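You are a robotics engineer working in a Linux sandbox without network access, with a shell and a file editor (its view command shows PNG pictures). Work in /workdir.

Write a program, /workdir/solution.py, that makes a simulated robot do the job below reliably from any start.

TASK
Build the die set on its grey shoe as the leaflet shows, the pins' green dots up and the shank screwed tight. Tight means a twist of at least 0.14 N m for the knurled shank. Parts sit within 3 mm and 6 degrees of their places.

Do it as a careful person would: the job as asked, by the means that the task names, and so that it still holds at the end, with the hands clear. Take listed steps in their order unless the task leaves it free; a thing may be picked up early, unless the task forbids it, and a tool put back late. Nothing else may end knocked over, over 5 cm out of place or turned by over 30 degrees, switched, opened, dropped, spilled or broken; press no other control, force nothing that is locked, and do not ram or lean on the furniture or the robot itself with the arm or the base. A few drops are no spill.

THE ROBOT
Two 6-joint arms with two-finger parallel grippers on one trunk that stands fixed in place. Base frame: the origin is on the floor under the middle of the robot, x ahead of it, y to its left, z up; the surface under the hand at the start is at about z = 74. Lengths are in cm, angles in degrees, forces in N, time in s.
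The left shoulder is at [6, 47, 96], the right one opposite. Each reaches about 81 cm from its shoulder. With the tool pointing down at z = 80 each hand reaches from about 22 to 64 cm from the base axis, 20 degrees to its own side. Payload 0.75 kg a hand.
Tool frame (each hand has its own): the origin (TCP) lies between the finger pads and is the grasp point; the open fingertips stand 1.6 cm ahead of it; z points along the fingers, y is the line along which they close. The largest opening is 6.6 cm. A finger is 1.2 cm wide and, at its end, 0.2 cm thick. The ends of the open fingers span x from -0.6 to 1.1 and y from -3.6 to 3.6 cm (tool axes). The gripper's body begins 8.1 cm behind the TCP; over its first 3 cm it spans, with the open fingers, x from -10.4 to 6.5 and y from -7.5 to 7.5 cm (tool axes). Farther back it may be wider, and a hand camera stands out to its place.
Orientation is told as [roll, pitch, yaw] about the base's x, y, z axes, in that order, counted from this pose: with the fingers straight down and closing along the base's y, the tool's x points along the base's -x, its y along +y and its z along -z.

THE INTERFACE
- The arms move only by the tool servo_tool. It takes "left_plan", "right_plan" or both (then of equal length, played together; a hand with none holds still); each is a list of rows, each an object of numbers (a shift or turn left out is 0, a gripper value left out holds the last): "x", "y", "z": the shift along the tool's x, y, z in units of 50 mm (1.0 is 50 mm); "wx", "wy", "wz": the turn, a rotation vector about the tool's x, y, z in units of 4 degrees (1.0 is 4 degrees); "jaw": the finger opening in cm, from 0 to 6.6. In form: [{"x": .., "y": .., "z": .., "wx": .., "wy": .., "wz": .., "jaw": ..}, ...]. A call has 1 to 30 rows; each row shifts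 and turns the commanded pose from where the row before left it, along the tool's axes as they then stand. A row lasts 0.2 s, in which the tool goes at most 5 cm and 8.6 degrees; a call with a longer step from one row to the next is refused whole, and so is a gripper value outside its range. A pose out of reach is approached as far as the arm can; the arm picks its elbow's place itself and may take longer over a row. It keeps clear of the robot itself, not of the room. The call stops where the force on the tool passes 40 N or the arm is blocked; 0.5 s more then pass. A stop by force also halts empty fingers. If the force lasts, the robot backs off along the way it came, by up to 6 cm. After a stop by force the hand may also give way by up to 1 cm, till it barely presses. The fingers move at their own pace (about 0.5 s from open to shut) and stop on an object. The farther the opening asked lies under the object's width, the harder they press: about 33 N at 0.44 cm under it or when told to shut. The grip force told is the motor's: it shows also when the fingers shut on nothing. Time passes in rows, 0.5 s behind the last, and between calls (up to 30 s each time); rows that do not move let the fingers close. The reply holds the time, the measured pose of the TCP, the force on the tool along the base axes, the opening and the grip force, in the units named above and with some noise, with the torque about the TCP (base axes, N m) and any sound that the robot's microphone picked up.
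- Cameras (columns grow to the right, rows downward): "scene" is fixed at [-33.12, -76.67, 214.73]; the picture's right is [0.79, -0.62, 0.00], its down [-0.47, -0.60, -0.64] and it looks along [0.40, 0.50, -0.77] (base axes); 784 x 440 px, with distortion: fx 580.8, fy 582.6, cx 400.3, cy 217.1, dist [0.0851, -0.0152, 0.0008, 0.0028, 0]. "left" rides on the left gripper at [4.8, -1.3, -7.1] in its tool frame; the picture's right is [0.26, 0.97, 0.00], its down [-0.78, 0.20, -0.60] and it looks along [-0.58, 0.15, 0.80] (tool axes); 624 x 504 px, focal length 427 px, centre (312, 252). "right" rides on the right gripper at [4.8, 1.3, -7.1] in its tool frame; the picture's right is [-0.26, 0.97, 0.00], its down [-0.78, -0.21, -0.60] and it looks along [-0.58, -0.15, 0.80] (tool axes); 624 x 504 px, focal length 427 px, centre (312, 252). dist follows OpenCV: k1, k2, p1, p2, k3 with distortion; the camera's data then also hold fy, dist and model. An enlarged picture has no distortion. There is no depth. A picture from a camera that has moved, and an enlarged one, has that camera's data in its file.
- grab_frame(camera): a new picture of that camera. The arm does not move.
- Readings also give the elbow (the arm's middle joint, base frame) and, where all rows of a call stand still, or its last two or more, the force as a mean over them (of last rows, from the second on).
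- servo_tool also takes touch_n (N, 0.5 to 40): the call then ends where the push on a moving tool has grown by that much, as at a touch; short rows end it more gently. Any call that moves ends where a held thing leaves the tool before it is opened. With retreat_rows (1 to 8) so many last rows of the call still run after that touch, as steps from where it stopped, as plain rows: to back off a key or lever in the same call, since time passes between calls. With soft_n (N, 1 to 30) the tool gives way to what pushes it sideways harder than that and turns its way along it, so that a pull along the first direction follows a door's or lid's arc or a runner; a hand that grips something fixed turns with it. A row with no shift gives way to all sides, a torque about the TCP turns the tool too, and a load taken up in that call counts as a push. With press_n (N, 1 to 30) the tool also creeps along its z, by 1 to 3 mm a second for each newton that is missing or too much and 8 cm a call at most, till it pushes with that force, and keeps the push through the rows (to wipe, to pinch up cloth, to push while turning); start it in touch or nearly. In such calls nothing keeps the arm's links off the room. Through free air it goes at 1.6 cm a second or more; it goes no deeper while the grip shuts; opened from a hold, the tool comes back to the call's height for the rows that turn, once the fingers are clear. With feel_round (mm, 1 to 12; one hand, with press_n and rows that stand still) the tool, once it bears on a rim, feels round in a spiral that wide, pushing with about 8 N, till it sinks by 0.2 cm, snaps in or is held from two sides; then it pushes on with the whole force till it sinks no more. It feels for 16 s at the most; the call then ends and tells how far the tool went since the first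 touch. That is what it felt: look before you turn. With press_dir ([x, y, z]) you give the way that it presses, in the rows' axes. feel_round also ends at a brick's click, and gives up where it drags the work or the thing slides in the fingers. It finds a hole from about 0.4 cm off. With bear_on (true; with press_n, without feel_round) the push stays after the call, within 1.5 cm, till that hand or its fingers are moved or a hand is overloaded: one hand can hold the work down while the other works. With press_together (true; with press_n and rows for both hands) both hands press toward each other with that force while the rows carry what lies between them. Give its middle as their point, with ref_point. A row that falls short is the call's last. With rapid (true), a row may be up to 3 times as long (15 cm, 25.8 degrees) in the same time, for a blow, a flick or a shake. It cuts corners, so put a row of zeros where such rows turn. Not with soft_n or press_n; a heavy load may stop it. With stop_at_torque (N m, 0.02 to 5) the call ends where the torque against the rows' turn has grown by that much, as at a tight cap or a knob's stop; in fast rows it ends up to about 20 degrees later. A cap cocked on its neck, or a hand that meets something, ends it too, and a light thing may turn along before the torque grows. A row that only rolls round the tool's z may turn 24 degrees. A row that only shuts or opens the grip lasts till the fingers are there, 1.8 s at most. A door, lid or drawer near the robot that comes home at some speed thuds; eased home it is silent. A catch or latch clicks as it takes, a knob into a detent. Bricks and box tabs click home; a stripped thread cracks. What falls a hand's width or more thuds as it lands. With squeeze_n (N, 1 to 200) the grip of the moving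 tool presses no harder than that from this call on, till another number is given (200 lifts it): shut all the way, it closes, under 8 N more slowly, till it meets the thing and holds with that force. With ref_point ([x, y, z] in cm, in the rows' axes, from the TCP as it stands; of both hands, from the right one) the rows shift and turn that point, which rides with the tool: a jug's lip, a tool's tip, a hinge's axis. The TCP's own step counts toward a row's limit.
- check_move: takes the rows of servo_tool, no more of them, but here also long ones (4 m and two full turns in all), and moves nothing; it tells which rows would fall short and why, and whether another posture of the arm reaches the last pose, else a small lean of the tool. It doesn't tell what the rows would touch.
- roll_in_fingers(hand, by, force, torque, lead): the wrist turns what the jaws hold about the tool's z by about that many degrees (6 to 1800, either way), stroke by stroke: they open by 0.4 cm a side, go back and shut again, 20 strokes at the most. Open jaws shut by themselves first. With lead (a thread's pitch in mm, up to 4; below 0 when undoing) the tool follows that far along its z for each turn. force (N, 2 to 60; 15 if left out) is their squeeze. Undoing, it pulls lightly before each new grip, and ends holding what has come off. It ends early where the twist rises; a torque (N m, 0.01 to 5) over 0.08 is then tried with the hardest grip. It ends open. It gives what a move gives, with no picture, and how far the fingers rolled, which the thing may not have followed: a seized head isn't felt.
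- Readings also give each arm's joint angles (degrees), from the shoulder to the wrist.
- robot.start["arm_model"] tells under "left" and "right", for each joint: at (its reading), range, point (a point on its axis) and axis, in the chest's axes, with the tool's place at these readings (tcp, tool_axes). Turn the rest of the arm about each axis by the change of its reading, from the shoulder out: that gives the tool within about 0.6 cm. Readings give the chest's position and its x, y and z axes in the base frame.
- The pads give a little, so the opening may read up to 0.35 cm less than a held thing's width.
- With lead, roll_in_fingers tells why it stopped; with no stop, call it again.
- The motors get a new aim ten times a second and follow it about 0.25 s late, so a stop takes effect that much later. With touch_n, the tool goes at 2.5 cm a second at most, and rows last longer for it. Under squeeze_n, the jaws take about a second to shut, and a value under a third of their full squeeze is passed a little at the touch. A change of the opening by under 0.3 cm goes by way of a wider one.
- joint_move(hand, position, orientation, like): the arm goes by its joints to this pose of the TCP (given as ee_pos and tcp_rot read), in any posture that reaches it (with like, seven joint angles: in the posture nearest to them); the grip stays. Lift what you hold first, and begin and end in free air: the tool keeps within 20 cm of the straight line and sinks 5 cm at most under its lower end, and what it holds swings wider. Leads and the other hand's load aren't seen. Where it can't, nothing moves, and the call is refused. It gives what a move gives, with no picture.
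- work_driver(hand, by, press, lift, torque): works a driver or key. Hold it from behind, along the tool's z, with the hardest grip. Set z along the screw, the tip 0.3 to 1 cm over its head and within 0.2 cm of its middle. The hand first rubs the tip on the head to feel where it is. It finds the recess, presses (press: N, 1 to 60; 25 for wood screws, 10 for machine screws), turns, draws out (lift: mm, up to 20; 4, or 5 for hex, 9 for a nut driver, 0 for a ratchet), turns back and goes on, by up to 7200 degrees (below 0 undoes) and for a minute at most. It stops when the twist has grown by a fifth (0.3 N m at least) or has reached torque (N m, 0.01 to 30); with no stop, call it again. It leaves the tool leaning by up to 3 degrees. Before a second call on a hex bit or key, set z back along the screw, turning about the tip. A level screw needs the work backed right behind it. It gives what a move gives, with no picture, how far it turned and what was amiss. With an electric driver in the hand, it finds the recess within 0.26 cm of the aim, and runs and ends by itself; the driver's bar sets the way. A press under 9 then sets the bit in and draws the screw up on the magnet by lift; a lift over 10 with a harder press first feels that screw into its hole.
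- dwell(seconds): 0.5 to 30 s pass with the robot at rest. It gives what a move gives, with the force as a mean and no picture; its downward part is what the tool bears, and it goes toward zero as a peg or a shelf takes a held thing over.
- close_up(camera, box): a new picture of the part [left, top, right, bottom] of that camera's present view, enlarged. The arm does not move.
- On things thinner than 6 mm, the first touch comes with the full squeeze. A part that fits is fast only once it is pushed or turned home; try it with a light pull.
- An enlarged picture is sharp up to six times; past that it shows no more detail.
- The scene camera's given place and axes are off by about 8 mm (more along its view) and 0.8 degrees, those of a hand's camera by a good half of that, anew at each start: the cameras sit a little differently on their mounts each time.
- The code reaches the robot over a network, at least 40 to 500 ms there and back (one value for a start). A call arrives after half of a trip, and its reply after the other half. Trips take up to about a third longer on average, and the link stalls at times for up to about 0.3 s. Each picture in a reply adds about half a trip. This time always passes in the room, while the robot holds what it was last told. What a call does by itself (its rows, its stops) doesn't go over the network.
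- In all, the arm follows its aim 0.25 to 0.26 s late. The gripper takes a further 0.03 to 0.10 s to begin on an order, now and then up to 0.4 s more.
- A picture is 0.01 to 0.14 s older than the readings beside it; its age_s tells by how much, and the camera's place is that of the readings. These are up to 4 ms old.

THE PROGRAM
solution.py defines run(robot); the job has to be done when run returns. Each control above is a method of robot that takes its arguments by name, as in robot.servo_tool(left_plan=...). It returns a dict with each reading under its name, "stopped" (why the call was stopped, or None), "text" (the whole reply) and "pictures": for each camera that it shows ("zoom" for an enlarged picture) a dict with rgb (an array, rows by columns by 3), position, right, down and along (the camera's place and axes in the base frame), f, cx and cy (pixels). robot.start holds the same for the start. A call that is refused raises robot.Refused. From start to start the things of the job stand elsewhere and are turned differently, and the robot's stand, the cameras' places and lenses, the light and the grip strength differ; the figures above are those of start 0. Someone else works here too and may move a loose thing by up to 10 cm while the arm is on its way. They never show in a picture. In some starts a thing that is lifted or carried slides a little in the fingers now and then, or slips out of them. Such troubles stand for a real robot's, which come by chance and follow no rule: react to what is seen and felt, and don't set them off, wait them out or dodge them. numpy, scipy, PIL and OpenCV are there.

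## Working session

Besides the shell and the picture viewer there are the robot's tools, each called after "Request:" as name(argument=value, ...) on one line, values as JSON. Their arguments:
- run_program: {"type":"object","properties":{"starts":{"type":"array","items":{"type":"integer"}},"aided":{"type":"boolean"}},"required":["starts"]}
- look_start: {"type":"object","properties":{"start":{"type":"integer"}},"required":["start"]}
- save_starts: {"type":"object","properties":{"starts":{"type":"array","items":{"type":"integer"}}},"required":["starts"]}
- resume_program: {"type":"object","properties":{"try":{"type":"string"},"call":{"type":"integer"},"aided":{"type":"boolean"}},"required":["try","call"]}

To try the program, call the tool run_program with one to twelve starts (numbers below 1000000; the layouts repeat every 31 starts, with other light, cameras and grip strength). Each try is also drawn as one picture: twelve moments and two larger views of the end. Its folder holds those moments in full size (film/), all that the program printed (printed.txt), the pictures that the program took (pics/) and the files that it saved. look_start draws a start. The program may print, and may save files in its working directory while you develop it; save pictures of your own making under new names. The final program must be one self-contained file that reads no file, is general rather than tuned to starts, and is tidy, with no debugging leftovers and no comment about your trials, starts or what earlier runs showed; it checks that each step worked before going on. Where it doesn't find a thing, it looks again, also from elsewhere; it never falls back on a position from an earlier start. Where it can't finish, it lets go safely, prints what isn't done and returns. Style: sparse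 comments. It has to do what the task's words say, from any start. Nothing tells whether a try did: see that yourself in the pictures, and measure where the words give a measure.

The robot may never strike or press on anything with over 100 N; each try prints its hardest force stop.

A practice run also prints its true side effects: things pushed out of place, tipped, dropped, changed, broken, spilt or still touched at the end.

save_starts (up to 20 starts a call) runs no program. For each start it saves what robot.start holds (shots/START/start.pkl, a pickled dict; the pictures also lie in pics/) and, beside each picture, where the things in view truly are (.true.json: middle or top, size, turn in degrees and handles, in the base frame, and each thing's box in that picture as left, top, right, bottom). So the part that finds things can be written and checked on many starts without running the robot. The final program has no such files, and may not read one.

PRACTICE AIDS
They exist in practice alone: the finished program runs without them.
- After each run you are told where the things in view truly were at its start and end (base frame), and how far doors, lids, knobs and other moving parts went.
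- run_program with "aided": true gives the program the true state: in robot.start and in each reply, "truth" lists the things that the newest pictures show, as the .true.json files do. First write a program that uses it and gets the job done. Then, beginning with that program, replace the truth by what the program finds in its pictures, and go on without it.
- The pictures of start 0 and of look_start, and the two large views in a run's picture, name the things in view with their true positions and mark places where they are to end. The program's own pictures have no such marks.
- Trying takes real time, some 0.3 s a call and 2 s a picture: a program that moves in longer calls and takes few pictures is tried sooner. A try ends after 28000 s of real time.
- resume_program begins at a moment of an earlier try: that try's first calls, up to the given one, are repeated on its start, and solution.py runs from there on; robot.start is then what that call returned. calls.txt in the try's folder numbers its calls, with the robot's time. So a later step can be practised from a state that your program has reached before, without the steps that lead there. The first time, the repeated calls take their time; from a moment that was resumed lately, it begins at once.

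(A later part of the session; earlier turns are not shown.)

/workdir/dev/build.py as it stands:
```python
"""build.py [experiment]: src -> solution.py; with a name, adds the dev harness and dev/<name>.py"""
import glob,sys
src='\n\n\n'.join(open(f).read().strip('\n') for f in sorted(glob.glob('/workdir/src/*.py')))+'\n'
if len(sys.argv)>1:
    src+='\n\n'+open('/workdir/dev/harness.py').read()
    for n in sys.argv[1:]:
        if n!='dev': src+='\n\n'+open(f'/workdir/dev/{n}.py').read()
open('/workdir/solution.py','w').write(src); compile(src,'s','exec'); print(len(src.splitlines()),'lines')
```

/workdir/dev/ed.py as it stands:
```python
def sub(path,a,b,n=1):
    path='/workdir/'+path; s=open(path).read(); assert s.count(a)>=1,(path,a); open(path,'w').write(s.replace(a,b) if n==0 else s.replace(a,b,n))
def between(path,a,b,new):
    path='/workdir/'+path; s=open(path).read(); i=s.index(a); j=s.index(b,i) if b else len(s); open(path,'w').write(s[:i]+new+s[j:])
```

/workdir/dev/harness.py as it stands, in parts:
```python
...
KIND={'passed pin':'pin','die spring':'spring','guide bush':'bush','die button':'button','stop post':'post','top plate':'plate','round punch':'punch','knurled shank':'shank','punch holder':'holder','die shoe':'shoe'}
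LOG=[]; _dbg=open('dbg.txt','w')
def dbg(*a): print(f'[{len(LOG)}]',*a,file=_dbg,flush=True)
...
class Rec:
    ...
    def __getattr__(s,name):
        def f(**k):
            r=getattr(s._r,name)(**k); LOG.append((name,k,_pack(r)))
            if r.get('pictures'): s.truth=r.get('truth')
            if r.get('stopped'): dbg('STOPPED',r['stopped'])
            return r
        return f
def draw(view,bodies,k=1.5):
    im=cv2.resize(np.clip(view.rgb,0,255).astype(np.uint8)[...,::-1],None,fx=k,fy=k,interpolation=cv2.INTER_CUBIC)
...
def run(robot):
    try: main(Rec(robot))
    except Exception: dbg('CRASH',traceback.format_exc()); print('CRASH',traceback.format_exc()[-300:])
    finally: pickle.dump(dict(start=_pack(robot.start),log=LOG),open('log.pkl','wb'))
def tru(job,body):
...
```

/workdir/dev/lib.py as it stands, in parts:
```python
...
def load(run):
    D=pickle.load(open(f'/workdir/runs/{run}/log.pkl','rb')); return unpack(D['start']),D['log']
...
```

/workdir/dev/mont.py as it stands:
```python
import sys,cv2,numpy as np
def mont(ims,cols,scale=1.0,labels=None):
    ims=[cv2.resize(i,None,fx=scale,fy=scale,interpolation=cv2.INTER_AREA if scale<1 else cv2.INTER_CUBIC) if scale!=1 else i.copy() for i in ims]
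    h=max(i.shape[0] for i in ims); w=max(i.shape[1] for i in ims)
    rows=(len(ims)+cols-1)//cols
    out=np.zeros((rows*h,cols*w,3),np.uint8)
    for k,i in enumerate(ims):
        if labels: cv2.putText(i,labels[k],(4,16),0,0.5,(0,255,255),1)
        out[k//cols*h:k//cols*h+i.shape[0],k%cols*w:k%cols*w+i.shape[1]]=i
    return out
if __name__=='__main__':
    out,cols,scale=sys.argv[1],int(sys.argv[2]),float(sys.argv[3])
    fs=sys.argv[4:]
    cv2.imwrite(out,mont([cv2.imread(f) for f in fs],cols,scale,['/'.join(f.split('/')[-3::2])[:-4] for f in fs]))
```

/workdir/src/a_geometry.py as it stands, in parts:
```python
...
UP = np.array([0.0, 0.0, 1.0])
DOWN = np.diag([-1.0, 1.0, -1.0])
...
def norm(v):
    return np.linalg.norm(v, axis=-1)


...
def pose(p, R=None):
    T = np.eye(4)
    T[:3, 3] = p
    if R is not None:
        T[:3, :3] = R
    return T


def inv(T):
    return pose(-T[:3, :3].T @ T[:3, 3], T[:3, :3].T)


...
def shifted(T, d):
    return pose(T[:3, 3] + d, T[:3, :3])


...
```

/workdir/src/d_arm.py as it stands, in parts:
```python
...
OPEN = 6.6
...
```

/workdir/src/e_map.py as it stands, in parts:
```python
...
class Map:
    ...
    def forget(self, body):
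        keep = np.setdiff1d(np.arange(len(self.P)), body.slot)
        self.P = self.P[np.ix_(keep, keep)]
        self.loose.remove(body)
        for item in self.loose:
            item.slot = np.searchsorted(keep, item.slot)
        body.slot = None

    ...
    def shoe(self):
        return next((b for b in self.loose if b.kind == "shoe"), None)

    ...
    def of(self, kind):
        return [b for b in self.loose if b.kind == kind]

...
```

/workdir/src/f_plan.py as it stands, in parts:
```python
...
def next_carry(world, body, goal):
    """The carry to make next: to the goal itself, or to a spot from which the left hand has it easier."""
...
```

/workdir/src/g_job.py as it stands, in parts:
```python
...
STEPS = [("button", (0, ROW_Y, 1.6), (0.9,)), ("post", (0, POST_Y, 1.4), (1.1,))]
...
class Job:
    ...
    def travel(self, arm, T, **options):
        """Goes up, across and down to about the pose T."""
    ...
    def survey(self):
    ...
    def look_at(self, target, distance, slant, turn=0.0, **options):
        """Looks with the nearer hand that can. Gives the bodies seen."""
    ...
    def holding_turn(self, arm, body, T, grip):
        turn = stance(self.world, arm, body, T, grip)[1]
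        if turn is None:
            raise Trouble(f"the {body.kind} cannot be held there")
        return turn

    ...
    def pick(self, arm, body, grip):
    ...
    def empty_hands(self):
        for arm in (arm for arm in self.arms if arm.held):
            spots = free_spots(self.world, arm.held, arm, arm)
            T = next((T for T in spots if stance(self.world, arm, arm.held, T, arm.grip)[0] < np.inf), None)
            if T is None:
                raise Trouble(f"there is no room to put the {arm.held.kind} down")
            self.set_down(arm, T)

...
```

Request:
run_program(starts=[100,101,102,103], aided=true)

```text
start 100: the program ran to its end; ended at 758 s after 480 calls; force stops 0; side effects: none; picture: runs/020_start100/film.png
truly, at the start (base frame, cm): passed pin middle [26.9, 19.8, 77.6], turned -10.0 degrees; die spring middle [31.3, 46.8, 75.1], turned -147.0 degrees; guide bush middle [48.7, 31.4, 75.0], turned -116.0 degrees; passed pin middle [47.6, 22.9, 77.6], turned 134.0 degrees; die spring middle [41.5, 27.3, 75.1], turned 35.0 degrees; guide bush middle [28.0, 31.7, 75.0], turned 101.0 degrees; die button middle [25.5, -1.9, 78.1], turned -98.0 degrees; stop post middle [23.8, -13.8, 78.6], turned -98.0 degrees; top plate middle [49.4, -2.1, 75.1], turned -95.0 degrees; round punch middle [44.7, -13.6, 76.4], turned -17.0 degrees; knurled shank middle [52.3, 10.4, 76.4], turned -107.0 degrees; punch holder middle [24.6, -7.9, 76.0], turned -98.0 degrees; die shoe middle [35.1, 10.5, 75.2], turned -90.0 degrees; leaflet middle [70.7, 12.0, 87.3], turned -88.0 degrees
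truly, at the end (base frame, cm): passed pin middle [36.8, 16.1, 78.1], turned -13.0 degrees; die spring middle [36.8, 16.1, 77.6], turned 163.0 degrees; guide bush middle [36.7, 4.9, 79.7], turned -152.0 degrees; passed pin middle [36.7, 4.9, 78.1], turned 112.0 degrees; die spring middle [36.8, 4.8, 77.6], turned 14.0 degrees; guide bush middle [36.9, 16.1, 79.7], turned 90.0 degrees; die button middle [36.8, 10.5, 76.6], turned -79.0 degrees; stop post middle [32.0, 10.5, 77.1], turned -140.0 degrees; top plate middle [36.8, 10.5, 80.4], turned -91.0 degrees; knurled shank middle [36.8, 10.5, 83.2], turned -174.0 degrees; spool carton middle [25.6, -50.5, 75.6], turned -87.0 degrees; card box left inner wall middle [31.6, -62.6, 74.1], turned to 0.0 degrees (shut 90.0, open 0.0); card box left wall top middle [31.6, -66.0, 74.1], turned to 0.0 degrees (shut 90.0, open 0.0); card box left outer wall middle [31.6, -69.5, 74.1], turned to 0.0 degrees (shut 90.0, open 0.0); card box left front ear middle [21.9, -70.0, 74.1], turned to 0.0 degrees (shut 90.0, open 0.0)
truly, parts that move: card box left inner wall turns from 90 (shut) to 0 (open) degrees: 0 at the start, 0 to 0 on the way, 0 at the end; card box left wall top turns from 90 (shut) to 0 (open) degrees: 0 at the start, 0 to 0 on the way, 0 at the end; card box left outer wall turns from 90 (shut) to 0 (open) degrees: 0 at the start, 0 to 0 on the way, 0 at the end; card box left front ear turns from 90 (shut) to 0 (open) degrees: 0 at the start, 0 to 0 on the way, 0 at the end
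The die set is built and its shank is tight.

start 101: the program ran to its end; ended at 890 s after 635 calls; force stops 0; side effects: none; picture: runs/020_start101/film.png
truly, at the start (base frame, cm): passed pin middle [29.7, 17.1, 77.6], turned 107.0 degrees; die spring middle [53.3, 28.2, 75.1], turned -132.0 degrees; guide bush middle [35.6, 24.0, 75.0], turned 21.0 degrees; passed pin middle [49.2, 37.6, 77.6], turned -150.0 degrees; die spring middle [43.8, 25.2, 75.1], turned -125.0 degrees; guide bush middle [57.3, 15.1, 75.0], turned 116.0 degrees; die button middle [31.1, -2.1, 78.1], turned -87.0 degrees; stop post middle [31.8, -14.0, 78.6], turned -87.0 degrees; top plate middle [41.9, -9.3, 75.1], turned 99.0 degrees; round punch middle [28.1, -27.4, 76.4], turned 78.0 degrees; knurled shank middle [53.3, -17.1, 76.4], turned -72.0 degrees; punch holder middle [31.4, -8.1, 76.0], turned -87.0 degrees; die shoe middle [45.1, 10.5, 75.2], turned -90.0 degrees
truly, at the end (base frame, cm): passed pin middle [46.8, 16.1, 78.1], turned 117.0 degrees; die spring middle [46.8, 4.9, 77.6], turned -158.0 degrees; guide bush middle [46.9, 16.1, 79.7], turned 22.0 degrees; passed pin middle [46.7, 4.9, 78.1], turned 171.0 degrees; guide bush middle [46.7, 4.9, 79.7], turned 89.0 degrees; stop post middle [42.0, 10.5, 77.1], turned -69.0 degrees; top plate middle [46.8, 10.5, 80.4], turned 89.0 degrees; knurled shank middle [46.8, 10.5, 83.2], turned -2.0 degrees; spool carton middle [35.6, -50.5, 75.6], turned -87.0 degrees; card box left inner wall middle [41.6, -62.6, 74.1], turned to 0.0 degrees (shut 90.0, open 0.0); card box left front ear middle [31.9, -70.0, 74.1], turned to 0.0 degrees (shut 90.0, open 0.0); card box left wall top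 middle [41.6, -66.0, 74.1], turned to 0.0 degrees (shut 90.0, open 0.0); card box left outer wall middle [41.6, -69.5, 74.1], turned to 0.0 degrees (shut 90.0, open 0.0)
truly, parts that move: card box left inner wall turns from 90 (shut) to 0 (open) degrees: 0 at the start, 0 to 0 on the way, 0 at the end; card box left front ear turns from 90 (shut) to 0 (open) degrees: 0 at the start, 0 to 0 on the way, 0 at the end; card box left wall top turns from 90 (shut) to 0 (open) degrees: 0 at the start, 0 to 0 on the way, 0 at the end; card box left outer wall turns from 90 (shut) to 0 (open) degrees: 0 at the start, 0 to 0 on the way, 0 at the end
The die set is built and its shank is tight.

start 102: the program ran to its end; ended at 308 s after 158 calls; force stops 0; side effects: none; picture: runs/020_start102/film.png
truly, at the start (base frame, cm): passed pin middle [60.6, 22.3, 77.6], turned -86.0 degrees; die spring middle [28.0, 23.1, 75.1], turned 74.0 degrees; guide bush middle [39.5, 40.6, 75.0], turned 24.0 degrees; passed pin middle [45.4, 36.3, 77.6], turned -13.0 degrees; die spring middle [39.2, 24.2, 75.1], turned 67.0 degrees; guide bush middle [60.9, 28.4, 75.0], turned -55.0 degrees; die button middle [38.3, -11.0, 78.1], turned -63.0 degrees; stop post middle [43.8, -21.7, 78.6], turned -63.0 degrees; top plate middle [53.2, -11.6, 75.1], turned 88.0 degrees; round punch middle [55.0, 9.0, 76.4], turned 116.0 degrees; knurled shank middle [29.6, -13.1, 76.4], turned 83.0 degrees; die shoe middle [45.1, 10.5, 75.2], turned -90.0 degrees; punch holder middle [41.1, -16.4, 76.0], turned -63.0 degrees
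truly, at the end (base frame, cm): passed pin middle [60.6, 22.3, 77.6], turned -86.0 degrees; die spring middle [28.0, 23.1, 75.1], turned 74.0 degrees; guide bush middle [39.5, 40.6, 75.0], turned 24.0 degrees; passed pin middle [45.4, 36.3, 77.6], turned -13.0 degrees; die spring middle [39.2, 24.2, 75.1], turned 67.0 degrees; guide bush middle [60.9, 28.4, 75.0], turned -55.0 degrees; die button middle [46.8, 10.5, 76.6], turned -33.0 degrees; stop post middle [43.8, -21.7, 78.6], turned -62.0 degrees; top plate middle [53.2, -11.6, 75.1], turned 88.0 degrees; round punch middle [55.0, 9.0, 76.4], turned 116.0 degrees; knurled shank middle [29.6, -13.1, 76.4], turned 83.0 degrees; spool carton middle [35.6, -50.5, 75.6], turned -87.0 degrees; card box left inner wall middle [41.6, -62.6, 74.1], turned to 0.0 degrees (shut 90.0, open 0.0); card box left front ear middle [31.9, -70.0, 74.1], turned to 0.0 degrees (shut 90.0, open 0.0); card box left wall top middle [41.6, -66.0, 74.1], turned to 0.0 degrees (shut 90.0, open 0.0); card box left outer wall middle [41.6, -69.5, 74.1], turned to 0.0 degrees (shut 90.0, open 0.0)
truly, parts that move: card box left inner wall turns from 90 (shut) to 0 (open) degrees: 0 at the start, 0 to 0 on the way, 0 at the end; card box left front ear turns from 90 (shut) to 0 (open) degrees: 0 at the start, 0 to 0 on the way, 0 at the end; card box left wall top turns from 90 (shut) to 0 (open) degrees: 0 at the start, 0 to 0 on the way, 0 at the end; card box left outer wall turns from 90 (shut) to 0 (open) degrees: 0 at the start, 0 to 0 on the way, 0 at the end
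Stopped, as the button is not to be found. Not done: button, post, pin, pin, spring, spring, bush, bush, plate, punch, shank, tightening the shank.

start 103: the program ran to its end; ended at 251 s after 145 calls; force stops 0; side effects: none; picture: runs/020_start103/film.png
truly, at the start (base frame, cm): passed pin middle [53.9, 12.8, 77.6], turned -14.0 degrees; die spring middle [30.0, 26.0, 75.1], turned 179.0 degrees; guide bush middle [29.4, 6.6, 75.0], turned -107.0 degrees; passed pin middle [37.5, 50.3, 77.6], turned -171.0 degrees; die spring middle [34.0, 37.7, 75.1], turned -70.0 degrees; guide bush middle [40.1, 28.9, 75.0], turned -174.0 degrees; die button middle [26.7, -0.8, 78.1], turned -91.0 degrees; stop post middle [26.5, -12.8, 78.6], turned -91.0 degrees; top plate middle [55.0, -7.5, 75.1], turned 110.0 degrees; round punch middle [42.8, -15.8, 76.4], turned -22.0 degrees; knurled shank middle [42.7, -3.9, 76.4], turned -119.0 degrees; die shoe middle [40.1, 15.5, 75.2], turned -90.0 degrees; punch holder middle [26.6, -6.8, 76.0], turned -91.0 degrees; leaflet middle [69.6, 25.2, 87.3], turned -86.0 degrees
truly, at the end (base frame, cm): passed pin middle [53.9, 12.8, 77.6], turned -14.0 degrees; die spring middle [30.0, 26.0, 75.1], turned 179.0 degrees; guide bush middle [29.4, 6.6, 75.0], turned -107.0 degrees; passed pin middle [37.5, 50.3, 77.6], turned -171.0 degrees; die spring middle [34.0, 37.7, 75.1], turned -70.0 degrees; guide bush middle [40.1, 28.9, 75.0], turned -174.0 degrees; die button middle [41.8, 15.5, 76.6], turned -55.0 degrees; stop post middle [37.2, -2.6, 74.9], turned 165.0 degrees; top plate middle [55.0, -7.5, 75.1], turned 110.0 degrees; round punch middle [42.8, -15.8, 76.4], turned -22.0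 degrees; knurled shank middle [42.7, -3.9, 76.4], turned -119.0 degrees; spool carton middle [30.6, -45.5, 75.6], turned -87.0 degrees; card box left inner wall middle [36.6, -57.6, 74.1], turned to 0.0 degrees (shut 90.0, open 0.0); card box left wall top middle [36.6, -61.0, 74.1], turned to 0.0 degrees (shut 90.0, open 0.0); card box left front ear middle [26.9, -65.0, 74.1], turned to 0.0 degrees (shut 90.0, open 0.0); card box left outer wall middle [36.6, -64.5, 74.1], turned to 0.0 degrees (shut 90.0, open 0.0)
truly, parts that move: card box left inner wall turns from 90 (shut) to 0 (open) degrees: 0 at the start, 0 to 0 on the way, 0 at the end; card box left wall top turns from 90 (shut) to 0 (open) degrees: 0 at the start, 0 to 0 on the way, 0 at the end; card box left back ear turns from 90 (shut) to 0 (open) degrees: 0 at the start, 0 to 0 on the way, 0 at the end; card box left front ear turns from 90 (shut) to 0 (open) degrees: 0 at the start, 0 to 0 on the way, 0 at the end; card box left outer wall turns from 90 (shut) to 0 (open) degrees: 0 at the start, 0 to 0 on the way, 0 at the end
Stopped, as the post is not to be found. Not done: post, pin, pin, spring, spring, bush, bush, plate, punch, shank, tightening the shank.
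```

```bash
cd /workdir; for s in 100 101; do echo "#### $s"; dev/d start$s | grep -E "=====|TROUBLE|sits|twist|stroke|screwed|STOPPED|home [1-9]" | cut -c1-130; done; echo "#### 102"; dev/d start102 | grep -vE "sink" | sed -n 9,30p | cut -c1-170; echo "#### 103";  dev/d start103 | grep -A12 "== post" | cut -c1-170
```

```text
#### 100
[22] ===== button left 0 [24.62 -3.49] [36.24 8.66 75.61] True
[54] sits True [-0.05 -0.04 0.23] 1.7136989722061287 ([36.8, 10.5, 76.6], [75.6, 77.6], 0, -79.0)
[54] ===== post right 16 [22.67 -15.35] [31.43 8.79 75.4] True
[93] sits True [0.14 -0.08 0.22] 1.353224186827955 ([32.0, 10.5, 77.1], [75.4, 78.7], 0, -140.0)
[93] ===== pin left 0 [47.27 20.9] [36.07 3.16 74.51] True
[124] sits True [-0.08 -0.04 0.2] 0.2639477838811461 ([36.8, 4.9, 78.1], [74.5, 81.7], 0, 112.0)
[124] ===== pin left 0 [26.51 18.28] [36.32 14.34 74.51] True
[150] sits True [-0.01 0.01 0.07] 1.1272961120043554 ([36.8, 16.1, 78.1], [74.5, 81.7], 0, -12.0)
[150] ===== spring left 0 [41.22 25.49] [36.09 3.16 76.51] True
[183] sits True [0.07 -0.08 0.14] 1.06485159664653 ([36.8, 4.8, 77.6], [76.5, 78.7], 0, 14.0)
[183] ===== spring left 0 [31.41 45.3] [36.31 14.35 76.51] True
[228] sits True [-0. 0.06 0.13] 1.0025880001740406 ([36.9, 16.1, 77.6], [76.5, 78.7], 0, 163.0)
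[228] ===== bush left 0 [48.54 29.44] [36.1 3.17 78.72] True
[256] sits True [-0.08 -0.06 0.29] 1.84026960676744 ([36.8, 4.9, 79.7], [78.7, 80.7], 0, -150.0)
[258] sits True [-0.1 -0.07 0.2] 1.9660038257706047 ([36.8, 4.9, 79.7], [78.7, 80.7], 0, -150.0)
[258] ===== bush left 0 [27.84 30.25] [36.33 14.34 78.71] True
[288] sits True [-0.06 -0.08 0.26] 1.5480052431449136 ([36.8, 16.1, 79.7], [78.7, 80.7], 0, 91.0)
[290] sits True [-0.07 -0.1 0.17] 1.8420102869683532 ([36.8, 16.1, 79.7], [78.7, 80.7], 0, 91.0)
[290] ===== plate right 24 [48.55 -4.16] [36.22 8.75 79.27] True
[330] sits True [-0.01 -0.02 -0.03] 0.5674826831007239 ([36.8, 10.4, 80.4], [79.3, 81.6], 0, -90.0)
[330] ===== punch right 20 [43.72 -15.59] [36.17 8.77 77.87] True
[365] sits True [-0.01 -0.06 0.11] 0.4394484373478841 ([36.9, 10.6, 80.4], [77.9, 82.8], 0, 2.0)
[365] ===== shank left 4 [51.67 8.35] [36.27 8.81 81.32] True
[397] sits True [-0.09 -0.09 0.21] 0.9644866837174786 ([36.8, 10.5, 83.8], [81.3, 86.2], 0, -122.0)
[409] stroke 259.5078351091917 False False ([36.8, 10.5, 83.8], [81.3, 86.2], 0, -122.0)
[419] stroke 518.6459449246562 False False ([36.8, 10.6, 83.7], [81.2, 86.1], 0, -21.0)
[426] stroke 778.3243893069798 False False ([36.8, 10.6, 83.6], [81.1, 86.0], 0, 80.0)
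[434] stroke 1038.184120828451 False False ([36.7, 10.6, 83.5], [81.0, 85.9], 0, -180.0)
[441] stroke 1298.1197821523672 False False ([36.8, 10.6, 83.4], [80.9, 85.8], 0, -79.0)
[448] STOPPED stopped in row 22 (left hand): the torque grew by the amount asked; the commanded pose is now the measured one
[449] stroke 1483.009568811602 True False ([36.8, 10.6, 83.2], [80.8, 85.7], 0, 22.0)
[464] twist 0.10021322463764985 0.06766288030432492 3.54
[468] twist 0.15092139396738352 0.06766288030432492 3.54
[472] twist 0.1784157270528035 0.06766288030432492 3.54
[476] twist 0.20503407143954144 0.06766288030432492 3.54
[477] stroke 1497.409871183556 False True ([36.8, 10.6, 83.2], [80.7, 85.6], 0, -164.0)
[479] screwed ([36.8, 10.5, 83.2], [80.7, 85.6], 0, -174.0)
#### 101
[22] ===== button left 0 [31.52 -1.9] [47.16 10.68 75.6] True
[62] sits True [-0.05 -0.07 0.11] 2.3754911091276893 ([46.8, 10.5, 76.6], [75.6, 77.6], 0, -69.0)
[62] ===== post left 24 [32.14 -13.88] [42.36 10.67 75.4] True
[97] sits True [-0.08 -0.08 0.13] 1.3668665039709267 ([42.0, 10.5, 77.1], [75.4, 78.7], 0, -69.0)
[97] ===== pin left 4 [49.44 37.88] [47.18 5.09 74.5] True
[129] sits True [-0.06 -0.09 0.09] 0.3079435405800175 ([46.8, 4.9, 78.1], [74.5, 81.7], 0, 170.0)
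[129] ===== pin left 0 [30.13 17.29] [47.12 16.3 74.5] True
[189] home 3 0.05610777974085579 0.6218337451485504 8.8 ([46.8, 16.1, 78.1], [74.5, 81.7], 0, 117.0)
[193] sits True [-0.01 -0.05 0.16] 0.2654496038767766 ([46.8, 16.1, 78.1], [74.5, 81.7], 0, 117.0)
[193] ===== spring left 4 [53.66 28.47] [47.16 5.13 76.5] True
[253] home 1 0.006519849192557103 0.08099373712128577 5.2 ([46.9, 4.9, 77.6], [76.5, 78.7], 0, -157.0)
[257] sits True [-0.02 0.05 0.11] 1.8793559462293847 ([46.9, 4.9, 77.6], [76.5, 78.7], 0, -157.0)
[257] ===== spring left 0 [44.01 25.43] [47.11 16.33 76.49] True
[291] sits True [0.07 -0.03 0.06] 0.779361094932194 ([46.8, 16.0, 77.6], [76.5, 78.7], 0, -142.0)
[291] ===== bush left 8 [57.62 15.34] [47.16 5.13 78.7] True
[323] sits True [-0.08 -0.12 0.19] 1.2657284386772165 ([46.8, 4.9, 79.7], [78.7, 80.7], 0, 96.0)
[323] ===== bush left 0 [35.92 24.26] [47.13 16.33 78.69] True
[354] sits True [-0.07 -0.08 0.21] 0.9291414645582452 ([46.8, 16.1, 79.7], [78.7, 80.7], 0, 21.0)
[354] ===== plate right 16 [42.29 -9.14] [29. 12. 74.] False
[384] ===== plate left 0 [29.28 12.06] [47.14 10.74 79.25] True
[426] sits True [0.13 0.05 -0.17] 0.7216528278430728 ([46.9, 10.4, 80.4], [79.3, 81.6], 0, 90.0)
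[426] ===== punch right 0 [28.49 -27.31] [29. 6. 74.] False
[453] ===== punch left 0 [28.84 5.75] [47.16 10.7 77.85] True
[490] sits True [-0.02 -0.03 0.19] 0.32356995938664374 ([46.9, 10.5, 80.4], [77.9, 82.8], 0, 128.0)
[490] ===== shank right 0 [53.72 -16.9] [29. 6. 74.] False
[522] ===== shank left 0 [28.73 6.34] [47.18 10.71 81.3] True
[550] sits True [-0.04 -0.1 0.21] 0.7407087851185038 ([46.9, 10.5, 83.8], [81.3, 86.2], 0, -15.0)
[569] stroke 259.63559429102895 False False ([46.9, 10.5, 83.8], [81.3, 86.2], 0, -15.0)
[578] stroke 519.4638858529345 False False ([46.7, 10.6, 83.7], [81.2, 86.1], 0, 85.0)
[587] stroke 779.0472681151191 False False ([46.7, 10.6, 83.5], [81.1, 86.0], 0, -175.0)
[594] stroke 1039.0579373278254 False False ([46.8, 10.5, 83.4], [81.0, 85.9], 0, -72.0)
[602] stroke 1298.9319792911633 False False ([46.8, 10.5, 83.3], [80.9, 85.8], 0, 28.0)
[608] STOPPED stopped in row 16 (left hand): the torque grew by the amount asked; the commanded pose is now the measured one
[609] stroke 1428.411317013266 True False ([46.8, 10.5, 83.2], [80.8, 85.7], 0, 128.0)
[623] twist 0.04660588188594245 0.0112520187086317 3.5
[627] twist 0.10804746392347143 0.0112520187086317 3.5
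[631] twist 0.2047691650638336 0.0112520187086317 3.5
[632] stroke 1439.9317105917428 False True ([46.8, 10.6, 83.2], [80.7, 85.6], 0, 1.0)
[634] screwed ([46.8, 10.5, 83.2], [80.7, 85.6], 0, -2.0)
#### 102
[22] ===== button right 0 [38.09 -10.3] [33. 0. 74.] False
[24] PIC right 0.3s shoe:0.95/1.00 holder:0.96/1.00 plate:0.86/0.92 bush:0.73/0.94 punch:0.75/0.89 pin:0.65/0.89 button:0.78/0.75 | absent []
[28] PIC right 0.2s shoe:0.96/1.00 holder:0.87/0.96 plate:0.79/0.87 button:0.71/0.93 | absent []
[40] PIC right 0.1s holder:0.88/1.00 plate:0.84/0.90 punch:0.68/0.78 button:0.57/0.93 | absent []
[42] PIC right 0.1s shoe:0.94/0.99 button:0.35/0.87 | absent []
[45] PIC right 0.1s shoe:0.95/0.98 button:0.43/0.90 | absent []
[48] PIC right 0.1s shoe:0.96/0.98 button:0.46/0.94 | absent []
[48] home 0 0.15208416858094154 1.5596627136138699 8.9 ([33.4, -0.6, 75.0], [74.0, 76.0], 0, -47.0)
[52] PIC right 0.1s shoe:0.88/0.98 spring:0.92/0.98 button:0.74/0.96 | absent []
[52] ===== button left 0 [33.15 0.28] [46.55 11.27 75.6] True
[55] PIC left 0.2s shoe:0.93/1.00 holder:0.88/0.98 plate:0.80/0.87 button:0.85/0.96 | absent []
[58] PIC left 0.1s holder:0.92/1.00 button:0.80/0.94 | absent []
[66] PIC left 0.1s shoe:0.91/0.99 holder:0.95/0.95 button:0.67/0.83 | absent []
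[68] PIC left 0.1s shoe:0.91/0.89 button:0.52/0.93 | absent []
[69] STOPPED stopped in row 8 (left hand): the held thing left the tool; the commanded pose is now the measured one
[70] PIC left 0.1s shoe:0.83/0.82 | absent []
[70] TROUBLE the button has slipped out of the hand
[72] PIC left 0.2s shoe:0.75/0.67 plate:0.77/0.86 bush:0.81/0.92 punch:0.75/0.90 | absent []
[74] PIC left 0.2s shoe:0.78/0.68 plate:0.79/0.93 spring:0.91/0.98 bush:0.90/0.92 punch:0.74/0.88 | absent []
[76] PIC left 0.3s shoe:0.65/0.79 bush:0.83/0.93 punch:0.75/0.89 pin:0.65/0.89 | absent []
[78] PIC left 0.3s shoe:0.91/1.00 holder:0.88/0.77 plate:0.78/0.91 spring:0.90/0.98 spring:0.88/0.96 shank:0.85/0.87 | absent []
[80] PIC left 0.4s shoe:0.91/1.00 spring:0.40/0.88 bush:0.82/0.87 bush:0.83/0.89 punch:0.78/0.90 pin:0.60/0.88 pin:0.71/0.92 | absent []
#### 103
[55] ===== post left 16 [26.68 -12.36] [37.02 16.05 75.4] True
[57] PIC left 0.2s holder:0.91/0.96 punch:0.61/0.86 post:0.93/0.82 | absent []
[59] PIC left 0.1s holder:0.84/0.97 post:0.89/0.98 | absent []
[68] PIC left 0.1s holder:0.87/0.96 post:0.74/0.97 | absent []
[69] STOPPED stopped in row 15 (left hand): the held thing left the tool; the commanded pose is now the measured one
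[69] TROUBLE the post has slipped out of the hand
[71] PIC left 0.4s shoe:0.79/0.82 plate:0.78/0.87 bush:0.83/0.92 bush:0.93/0.80 shank:0.84/0.90 punch:0.80/0.94 pin:0.65/0.91 button:0.94/0.93 | absent []
[73] PIC left 0.2s shoe:0.74/0.86 holder:0.86/0.96 plate:0.79/0.84 bush:0.90/0.78 shank:0.82/0.86 pin:0.56/0.80 button:0.95/0.95 | absent []
[75] PIC left 0.3s shoe:0.89/1.00 holder:0.92/0.97 plate:0.82/0.84 spring:0.93/0.97 bush:0.78/0.79 shank:0.86/0.88 | absent []
[77] PIC left 0.3s shoe:0.77/0.84 spring:0.89/0.94 bush:0.84/0.89 pin:0.62/0.87 button:0.86/0.91 | absent []
[79] PIC left 0.4s shoe:0.84/0.91 spring:0.87/0.96 spring:0.75/0.98 bush:0.83/0.93 shank:0.90/0.93 pin:0.67/0.97 button:0.85/0.87 | absent []
[81] PIC left 0.2s plate:0.92/0.88 shank:0.89/0.96 pin:0.60/0.88 | absent []
[84] PIC right 0.2s shoe:0.87/1.00 holder:0.90/0.99 plate:0.88/0.91 shank:0.78/0.89 punch:0.78/0.95 pin:0.67/0.91 | absent []
```

```bash
cd /workdir && for s in 102 103; do python3 - $s <<'E'
import sys; sys.path.insert(0,'/workdir/dev')
from lib import *
st,L=load('020_start'+sys.argv[1])
for i in range(59,72):
    n,k,r=L[i]
    if n=='servo_tool':
        h='left' if 'left_plan' in k else 'right'
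        print(i+1,r['clock'],len(k[h+'_plan']),k[h+'_plan'][0].get('jaw'),r[h+'_ee_pos'],r[h+'_gripper_width'],r[h+'_finger_force'],[l for l in r['text'].splitlines() if not l.startswith(('left','right','chest','clock'))],[x for x in r if x not in L[58][2] and not x.startswith(('left','right'))] if r['stopped'] else '')
E
done; python3 - <<'E'
import sys; sys.path.insert(0,'/workdir/dev')
from lib import *
ims=[cv2.imread(f'runs/020_start{s}/o/{i:04d}.jpg') for s,i in ((102,68),(102,70),(103,68),(103,71))]
cv2.imwrite('v/a.png',mont(ims,2,0.7))
E
```

```text
60 99.1 1 None [33.4, -0.98, 76.66] 4.6 0.0 [] 
61 100.4 3 None [33.58, -1.26, 76.97] 4.6 0.0 [] 
62 101.3 1 None [33.37, -0.81, 76.7] 4.6 0.0 [] 
63 102.6 3 None [33.51, -1.09, 76.96] 4.6 0.0 [] 
64 104.2 3 0.0 [33.56, -1.14, 76.95] 2.84 32.9 [] 
65 106.1 6 None [33.58, -1.18, 80.62] 2.84 33.1 [] 
67 109.6 11 None [47.3, 9.42, 85.6] 2.84 32.9 [] 
69 113.0 8 None [46.31, 9.27, 79.21] 0.0 23.1 ['stopped in row 8 (left hand): the held thing left the tool; the commanded pose is now the measured one'] ['stopped in row 8 (left hand)']
71 115.6 7 6.6 [41.99, 10.67, 94.01] 6.6 0.0 [] 
60 91.2 3 None [26.76, -12.31, 81.58] 3.35 0.1 [] 
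61 92.0 1 None [26.76, -12.4, 80.81] 3.35 0.1 [] 
62 93.4 3 0.0 [26.76, -12.37, 80.75] 1.68 20.3 [] 
63 94.8 4 None [26.77, -12.35, 81.03] 1.68 19.9 [] 
64 95.6 1 None [26.74, -12.27, 81.03] 1.68 19.6 [] 
65 96.5 1 None [26.84, -12.36, 81.91] 1.68 20.1 [] 
66 97.3 1 None [26.83, -12.25, 82.22] 1.68 20.2 [] 
67 98.5 3 None [26.84, -12.19, 84.52] 1.68 20.3 [] 
69 102.2 16 None [36.36, 14.23, 88.96] 0.0 15.5 ['heard: thud', 'stopped in row 15 (left hand): the held thing left the tool; the commanded pose is now the measured one'] ['clock', 'chest position', 'chest axes', 'heard', 'stopped in row 15 (left hand)']
70 105.4 9 6.6 [33.45, 14.42, 95.86] 6.6 0.1 [] 
72 108.6 10 6.6 [38.91, 10.11, 95.74] 6.6 0.0 [] 
```

View /workdir/v/a.png

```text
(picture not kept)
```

```bash
cd /workdir
cd dev && python3 - <<'E'
from ed import *
sub('dev/harness.py',"    return f\nMap.update=_u","    VIEWS[len(LOG)]=(view.arm.side,view.T,view.mount,view.jaw,view.tint,[(b.kind,b.T) for b in s.bodies],s.leaflet and s.leaflet.T)\n    return f\nMap.update=_u; VIEWS={}")
sub('dev/harness.py',"log=LOG)","log=LOG,views=VIEWS)")
E
cat > x_drop.py <<'E'
def main(robot):
    job=Job(robot); job.survey(); W=job.world; rng=np.random.default_rng(int(abs(robot.start['left_ee_pos'][0])*1000))
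    order=list(rng.permutation(len(STEPS)))
    order=[i for i in order if STEPS[i][0]!='plate']+[8]
    for i in order:
        kind,seat,entries=STEPS[i]
        try:
            if not W.of(kind) or not W.shoe: continue
            c=[b for b in W.of(kind) if not getattr(b,'dropped',0) and b in FIRST(W)]
            if not c: continue
            body=c[0]; goal=W.shoe.T@pose(seat)
            carry=next_carry(W,body,goal); arm=carry.arm
            job.pick(arm,body,carry.grip)
            turn=job.holding_turn(arm,body,carry.goal,arm.grip)
            call=arm.call
            def dropping(name,**k):
                rows=k[arm.side+'_plan']; j=rng.integers(1,len(rows)); rows[j]['jaw']=min(6.6,arm.jaw+.6); dbg('drop at',j,len(rows)); return call(name,**k)
            robot.grab_frame(camera='scene'); before=robot.truth
            arm.call=dropping
            job.travel(arm,shifted(carry.goal@turn@inv(arm.grip),(max(entries)*(carry.goal is goal)+4)*UP))
            del arm.call
            arm.held=None; W.forget(body); arm.call('dwell',seconds=3)
            job.travel(arm,pose([30,35*arm.sign,104],DOWN),jaw=OPEN)
            robot.grab_frame(camera='scene')
            moved=[t for t in robot.truth if t['name'] in KIND and (t['tilt']>5 or KIND[t['name']]==kind) and not any(o['name']==t['name'] and norm(np.array(o['centre'])-t['centre'])<.5 for o in before)]
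            dbg('DROP',kind,body.xy,carry.goal[:2,3],[(KIND[t['name']],t['centre'],t['tilt']) for t in moved])
            for t in moved[:2]:
                if t['tilt']>5 or t['foot_top_z'][0]>74.3:
                    for d,sl,tu in ((30,10,0),(16,25,50),(16,25,-50)):
                        job.look_at(np.array(t['centre'])+(d>20)*np.r_[rng.normal(0,4,2),0],d,sl,tu,enough=9); dbg('SHOT',KIND[t['name']],t['centre'],t['tilt'],t['yaw'])
        except Trouble as t:
            dbg('TROUBLE',t); job.empty_hands()
_F=[]
def FIRST(W):
    if not _F: _F.extend(W.loose)
    return _F
E
cd .. && python3 dev/build.py x_drop
```

```text
1476 lines
```

Request:
run_program(starts=[104,105,106,107], aided=true)

```text
start 104: the program ran to its end; ended at 538 s after 282 calls; force stops 0; side effects: none; picture: runs/021_start104/film.png
truly, at the start (base frame, cm): passed pin middle [41.2, -3.3, 77.6], turned 70.0 degrees; die spring middle [51.4, 24.9, 75.1], turned -95.0 degrees; guide bush middle [29.7, 47.9, 75.0], turned -63.0 degrees; passed pin middle [49.2, 19.0, 77.6], turned -88.0 degrees; die spring middle [50.6, 35.2, 75.1], turned -76.0 degrees; guide bush middle [37.5, 36.4, 75.0], turned -95.0 degrees; die button middle [30.8, -1.4, 78.1], turned -89.0 degrees; stop post middle [30.9, -13.4, 78.6], turned -89.0 degrees; top plate middle [49.0, -14.9, 75.1], turned -117.0 degrees; round punch middle [22.1, 7.4, 76.4], turned -39.0 degrees; knurled shank middle [50.2, 7.7, 76.4], turned 58.0 degrees; punch holder middle [30.8, -7.4, 76.0], turned -89.0 degrees; leaflet middle [72.3, 26.6, 87.3], turned -95.0 degrees; die shoe middle [40.1, 15.5, 75.2], turned -90.0 degrees
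truly, at the end (base frame, cm): passed pin middle [39.3, 1.4, 75.1], turned 18.0 degrees; die spring middle [50.6, 36.6, 75.7], turned 89.0 degrees; guide bush middle [28.2, 48.1, 75.0], turned -64.0 degrees; passed pin middle [51.2, 27.2, 75.1], turned -135.0 degrees; die spring middle [43.0, 9.8, 77.6], turned -107.0 degrees; guide bush middle [40.8, 18.5, 77.5], turned -116.0 degrees; die button middle [37.5, 8.5, 77.5], turned -77.0 degrees; stop post middle [36.4, 17.5, 77.4], turned -163.0 degrees; top plate middle [34.2, 2.6, 79.5], turned -99.0 degrees; round punch middle [60.4, 18.2, 74.7], turned -9.0 degrees; knurled shank middle [30.0, 10.4, 76.4], turned 26.0 degrees; punch holder middle [30.8, -7.1, 76.0], turned -89.0 degrees; die shoe middle [40.1, 15.5, 75.2], turned -90.0 degrees
truly, parts that move: card box left inner wall turns from 90 (shut) to 0 (open) degrees: 0 at the start, 0 to 0 on the way, 0 at the end; card box left wall top turns from 90 (shut) to 0 (open) degrees: 0 at the start, 0 to 0 on the way, 0 at the end; card box left outer wall turns from 90 (shut) to 0 (open) degrees: 0 at the start, 0 to 0 on the way, 0 at the end; card box left back ear turns from 90 (shut) to 0 (open) degrees: 0 at the start, 0 to 0 on the way, 0 at the end

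start 105: the program ran to its end; ended at 390 s after 224 calls; force stops 0; side effects: none; picture: runs/021_start105/film.png
truly, at the start (base frame, cm): passed pin middle [43.6, 31.2, 77.6], turned -21.0 degrees; die spring middle [47.8, -1.3, 75.1], turned 61.0 degrees; guide bush middle [49.5, 35.7, 75.0], turned 135.0 degrees; passed pin middle [52.6, 14.4, 77.6], turned 75.0 degrees; die spring middle [29.7, 32.1, 75.1], turned 74.0 degrees; guide bush middle [30.0, 18.4, 75.0], turned -121.0 degrees; die button middle [28.7, -2.8, 78.1], turned -88.0 degrees; stop post middle [29.1, -14.8, 78.6], turned -88.0 degrees; top plate middle [43.0, -18.2, 75.1], turned 48.0 degrees; round punch middle [23.9, 5.0, 76.4], turned 50.0 degrees; knurled shank middle [54.6, 5.9, 76.4], turned 122.0 degrees; punch holder middle [28.9, -8.8, 76.0], turned -88.0 degrees; die shoe middle [40.1, 15.5, 75.2], turned -90.0 degrees; leaflet middle [73.5, 20.0, 87.3], turned -85.0 degrees
truly, at the end (base frame, cm): passed pin middle [27.7, 53.1, 75.1], turned 114.0 degrees; die spring middle [45.2, 3.9, 75.1], turned 63.0 degrees; guide bush middle [47.3, 27.6, 75.0], turned 119.0 degrees; passed pin middle [54.2, 10.8, 75.1], turned 61.0 degrees; die spring middle [29.7, 32.1, 75.1], turned 74.0 degrees; guide bush middle [30.0, 18.4, 75.0], turned -121.0 degrees; die button middle [28.6, -2.7, 78.1], turned -89.0 degrees; stop post middle [33.9, 7.6, 74.9], turned -7.0 degrees; top plate middle [32.5, 3.6, 79.1], turned 83.0 degrees; round punch middle [23.9, 7.1, 74.7], turned -101.0 degrees; knurled shank middle [52.7, 7.6, 76.4], turned 123.0 degrees; punch holder middle [28.9, -8.7, 76.0], turned -88.0 degrees; die shoe middle [40.1, 15.5, 75.2],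 turned -90.0 degrees; leaflet middle [73.5, 20.0, 87.3], turned -85.0 degrees
truly, parts that move: card box left inner wall turns from 90 (shut) to 0 (open) degrees: 0 at the start, 0 to 0 on the way, 0 at the end; card box left outer wall turns from 90 (shut) to 0 (open) degrees: 0 at the start, 0 to 0 on the way, 0 at the end; card box left wall top turns from 90 (shut) to 0 (open) degrees: 0 at the start, 0 to 0 on the way, 0 at the end; card box left back ear turns from 90 (shut) to 0 (open) degrees: 0 at the start, 0 to 0 on the way, 0 at the end

start 106: the program ran to its end; ended at 430 s after 247 calls; force stops 0; side effects: none; picture: runs/021_start106/film.png
truly, at the start (base frame, cm): passed pin middle [49.2, -4.3, 77.6], turned -154.0 degrees; die spring middle [51.7, 1.4, 75.1], turned -9.0 degrees; guide bush middle [54.2, 18.7, 75.0], turned -91.0 degrees; passed pin middle [27.2, 24.6, 77.6], turned 15.0 degrees; die spring middle [36.8, 46.9, 75.1], turned 101.0 degrees; guide bush middle [30.1, 11.8, 75.0], turned -10.0 degrees; die button middle [31.2, -13.4, 78.1], turned -85.0 degrees; stop post middle [32.2, -25.4, 78.6], turned -85.0 degrees; top plate middle [60.8, -16.8, 75.1], turned 179.0 degrees; round punch middle [49.1, 14.8, 76.4], turned -99.0 degrees; knurled shank middle [22.5, 3.1, 76.4], turned 160.0 degrees; die shoe middle [40.1, 10.5, 75.2], turned -90.0 degrees; punch holder middle [31.7, -19.4, 76.0], turned -85.0 degrees; leaflet middle [72.1, 19.1, 87.3], turned -84.0 degrees
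truly, at the end (base frame, cm): passed pin middle [45.2, -6.1, 75.1], turned 118.0 degrees; die spring middle [42.3, 5.0, 77.6], turned -20.0 degrees; guide bush middle [50.7, 17.8, 75.0], turned -96.0 degrees; passed pin middle [29.5, 16.6, 75.1], turned -116.0 degrees; die spring middle [42.2, 22.8, 75.1], turned 94.0 degrees; guide bush middle [29.8, 11.4, 75.0], turned -10.0 degrees; die button middle [29.7, -0.1, 75.0], turned -79.0 degrees; stop post middle [40.1, -13.4, 75.6], turned -81.0 degrees; top plate middle [60.2, -16.8, 75.1], turned -179.0 degrees; round punch middle [41.7, 10.1, 77.9], turned -110.0 degrees; knurled shank middle [35.6, 7.9, 78.9], turned 125.0 degrees; punch holder middle [31.8, -19.4, 76.0], turned -84.0 degrees; spool carton middle [30.6, -50.5, 75.6], turned -87.0 degrees; card box left inner wall middle [36.6, -62.6, 74.1], turned to 0.0 degrees (shut 90.0, open 0.0); card box left wall top middle [36.6, -66.0, 74.1], turned to 0.0 degrees (shut 90.0, open 0.0)
truly, parts that move: card box left inner wall turns from 90 (shut) to 0 (open) degrees: 0 at the start, 0 to 0 on the way, 0 at the end; card box left wall top turns from 90 (shut) to 0 (open) degrees: 0 at the start, 0 to 0 on the way, 0 at the end

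start 107: the program ran to its end; ended at 333 s after 198 calls; force stops 1, the hardest at 40 N; side effects: ds spring1 is still touched; picture: runs/021_start107/film.png
truly, at the start (base frame, cm): passed pin middle [31.8, 31.1, 77.6], turned -103.0 degrees; die spring middle [35.0, 1.6, 75.1], turned 53.0 degrees; guide bush middle [56.3, 26.5, 75.0], turned 59.0 degrees; passed pin middle [61.2, 9.0, 77.6], turned -145.0 degrees; die spring middle [41.1, 13.1, 75.1], turned -37.0 degrees; guide bush middle [42.9, 25.5, 75.0], turned 140.0 degrees; die button middle [35.4, -9.5, 78.1], turned -66.0 degrees; stop post middle [40.3, -20.4, 78.6], turned -66.0 degrees; top plate middle [55.1, -21.1, 75.1], turned -166.0 degrees; round punch middle [58.5, -13.4, 76.4], turned 97.0 degrees; knurled shank middle [51.2, -2.4, 76.4], turned 131.0 degrees; punch holder middle [37.8, -15.0, 76.0], turned -66.0 degrees; die shoe middle [50.1, 10.5, 75.2], turned -90.0 degrees
truly, at the end (base frame, cm): die spring middle [35.7, 11.9, 75.1], turned 102.0 degrees; guide bush middle [56.1, 26.5, 75.0], turned 60.0 degrees; passed pin middle [61.1, 24.7, 75.1], turned 95.0 degrees; die spring middle [41.0, 13.1, 75.1], turned -38.0 degrees; guide bush middle [40.7, 32.0, 75.0], turned 146.0 degrees; die button middle [44.1, -1.9, 75.5], turned 6.0 degrees; stop post middle [40.2, -20.4, 78.6], turned -65.0 degrees; top plate middle [55.1, -21.1, 75.1], turned -166.0 degrees; round punch middle [58.5, -13.4, 76.4], turned 97.0 degrees; knurled shank middle [54.0, -1.6, 75.7], turned 81.0 degrees; die shoe middle [50.1, 10.5, 75.2], turned -90.0 degrees; punch holder middle [37.8, -14.9, 76.0], turned -66.0 degrees; spool carton middle [40.6, -50.5, 75.6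], turned -87.0 degrees; leaflet middle [81.1, 20.8, 87.3], turned -83.0 degrees; card box left inner wall middle [46.6, -62.6, 74.1], turned to 0.0 degrees (shut 90.0, open 0.0); card box left front ear middle [36.9, -70.0, 74.1], turned to 0.0 degrees (shut 90.0, open 0.0)
truly, parts that move: card box left inner wall turns from 90 (shut) to 0 (open) degrees: 0 at the start, 0 to 0 on the way, 0 at the end; card box left wall top turns from 90 (shut) to 0 (open) degrees: 0 at the start, 0 to 0 on the way, 0 at the end; card box left front ear turns from 90 (shut) to 0 (open) degrees: 0 at the start, 0 to 0 on the way, 0 at the end
CRASH return call(name,**k)
                                ~~~~~~~~~~~~^^^^^^^^^^^^^
  File "numpy/random/_generator.pyx", line 677, in numpy.random._generator.Generator.integers
  File "numpy/random/_bounded_integers.pyx", line 1334, in numpy.random._bounded_integers._rand_int64
ValueError: low >= high
```

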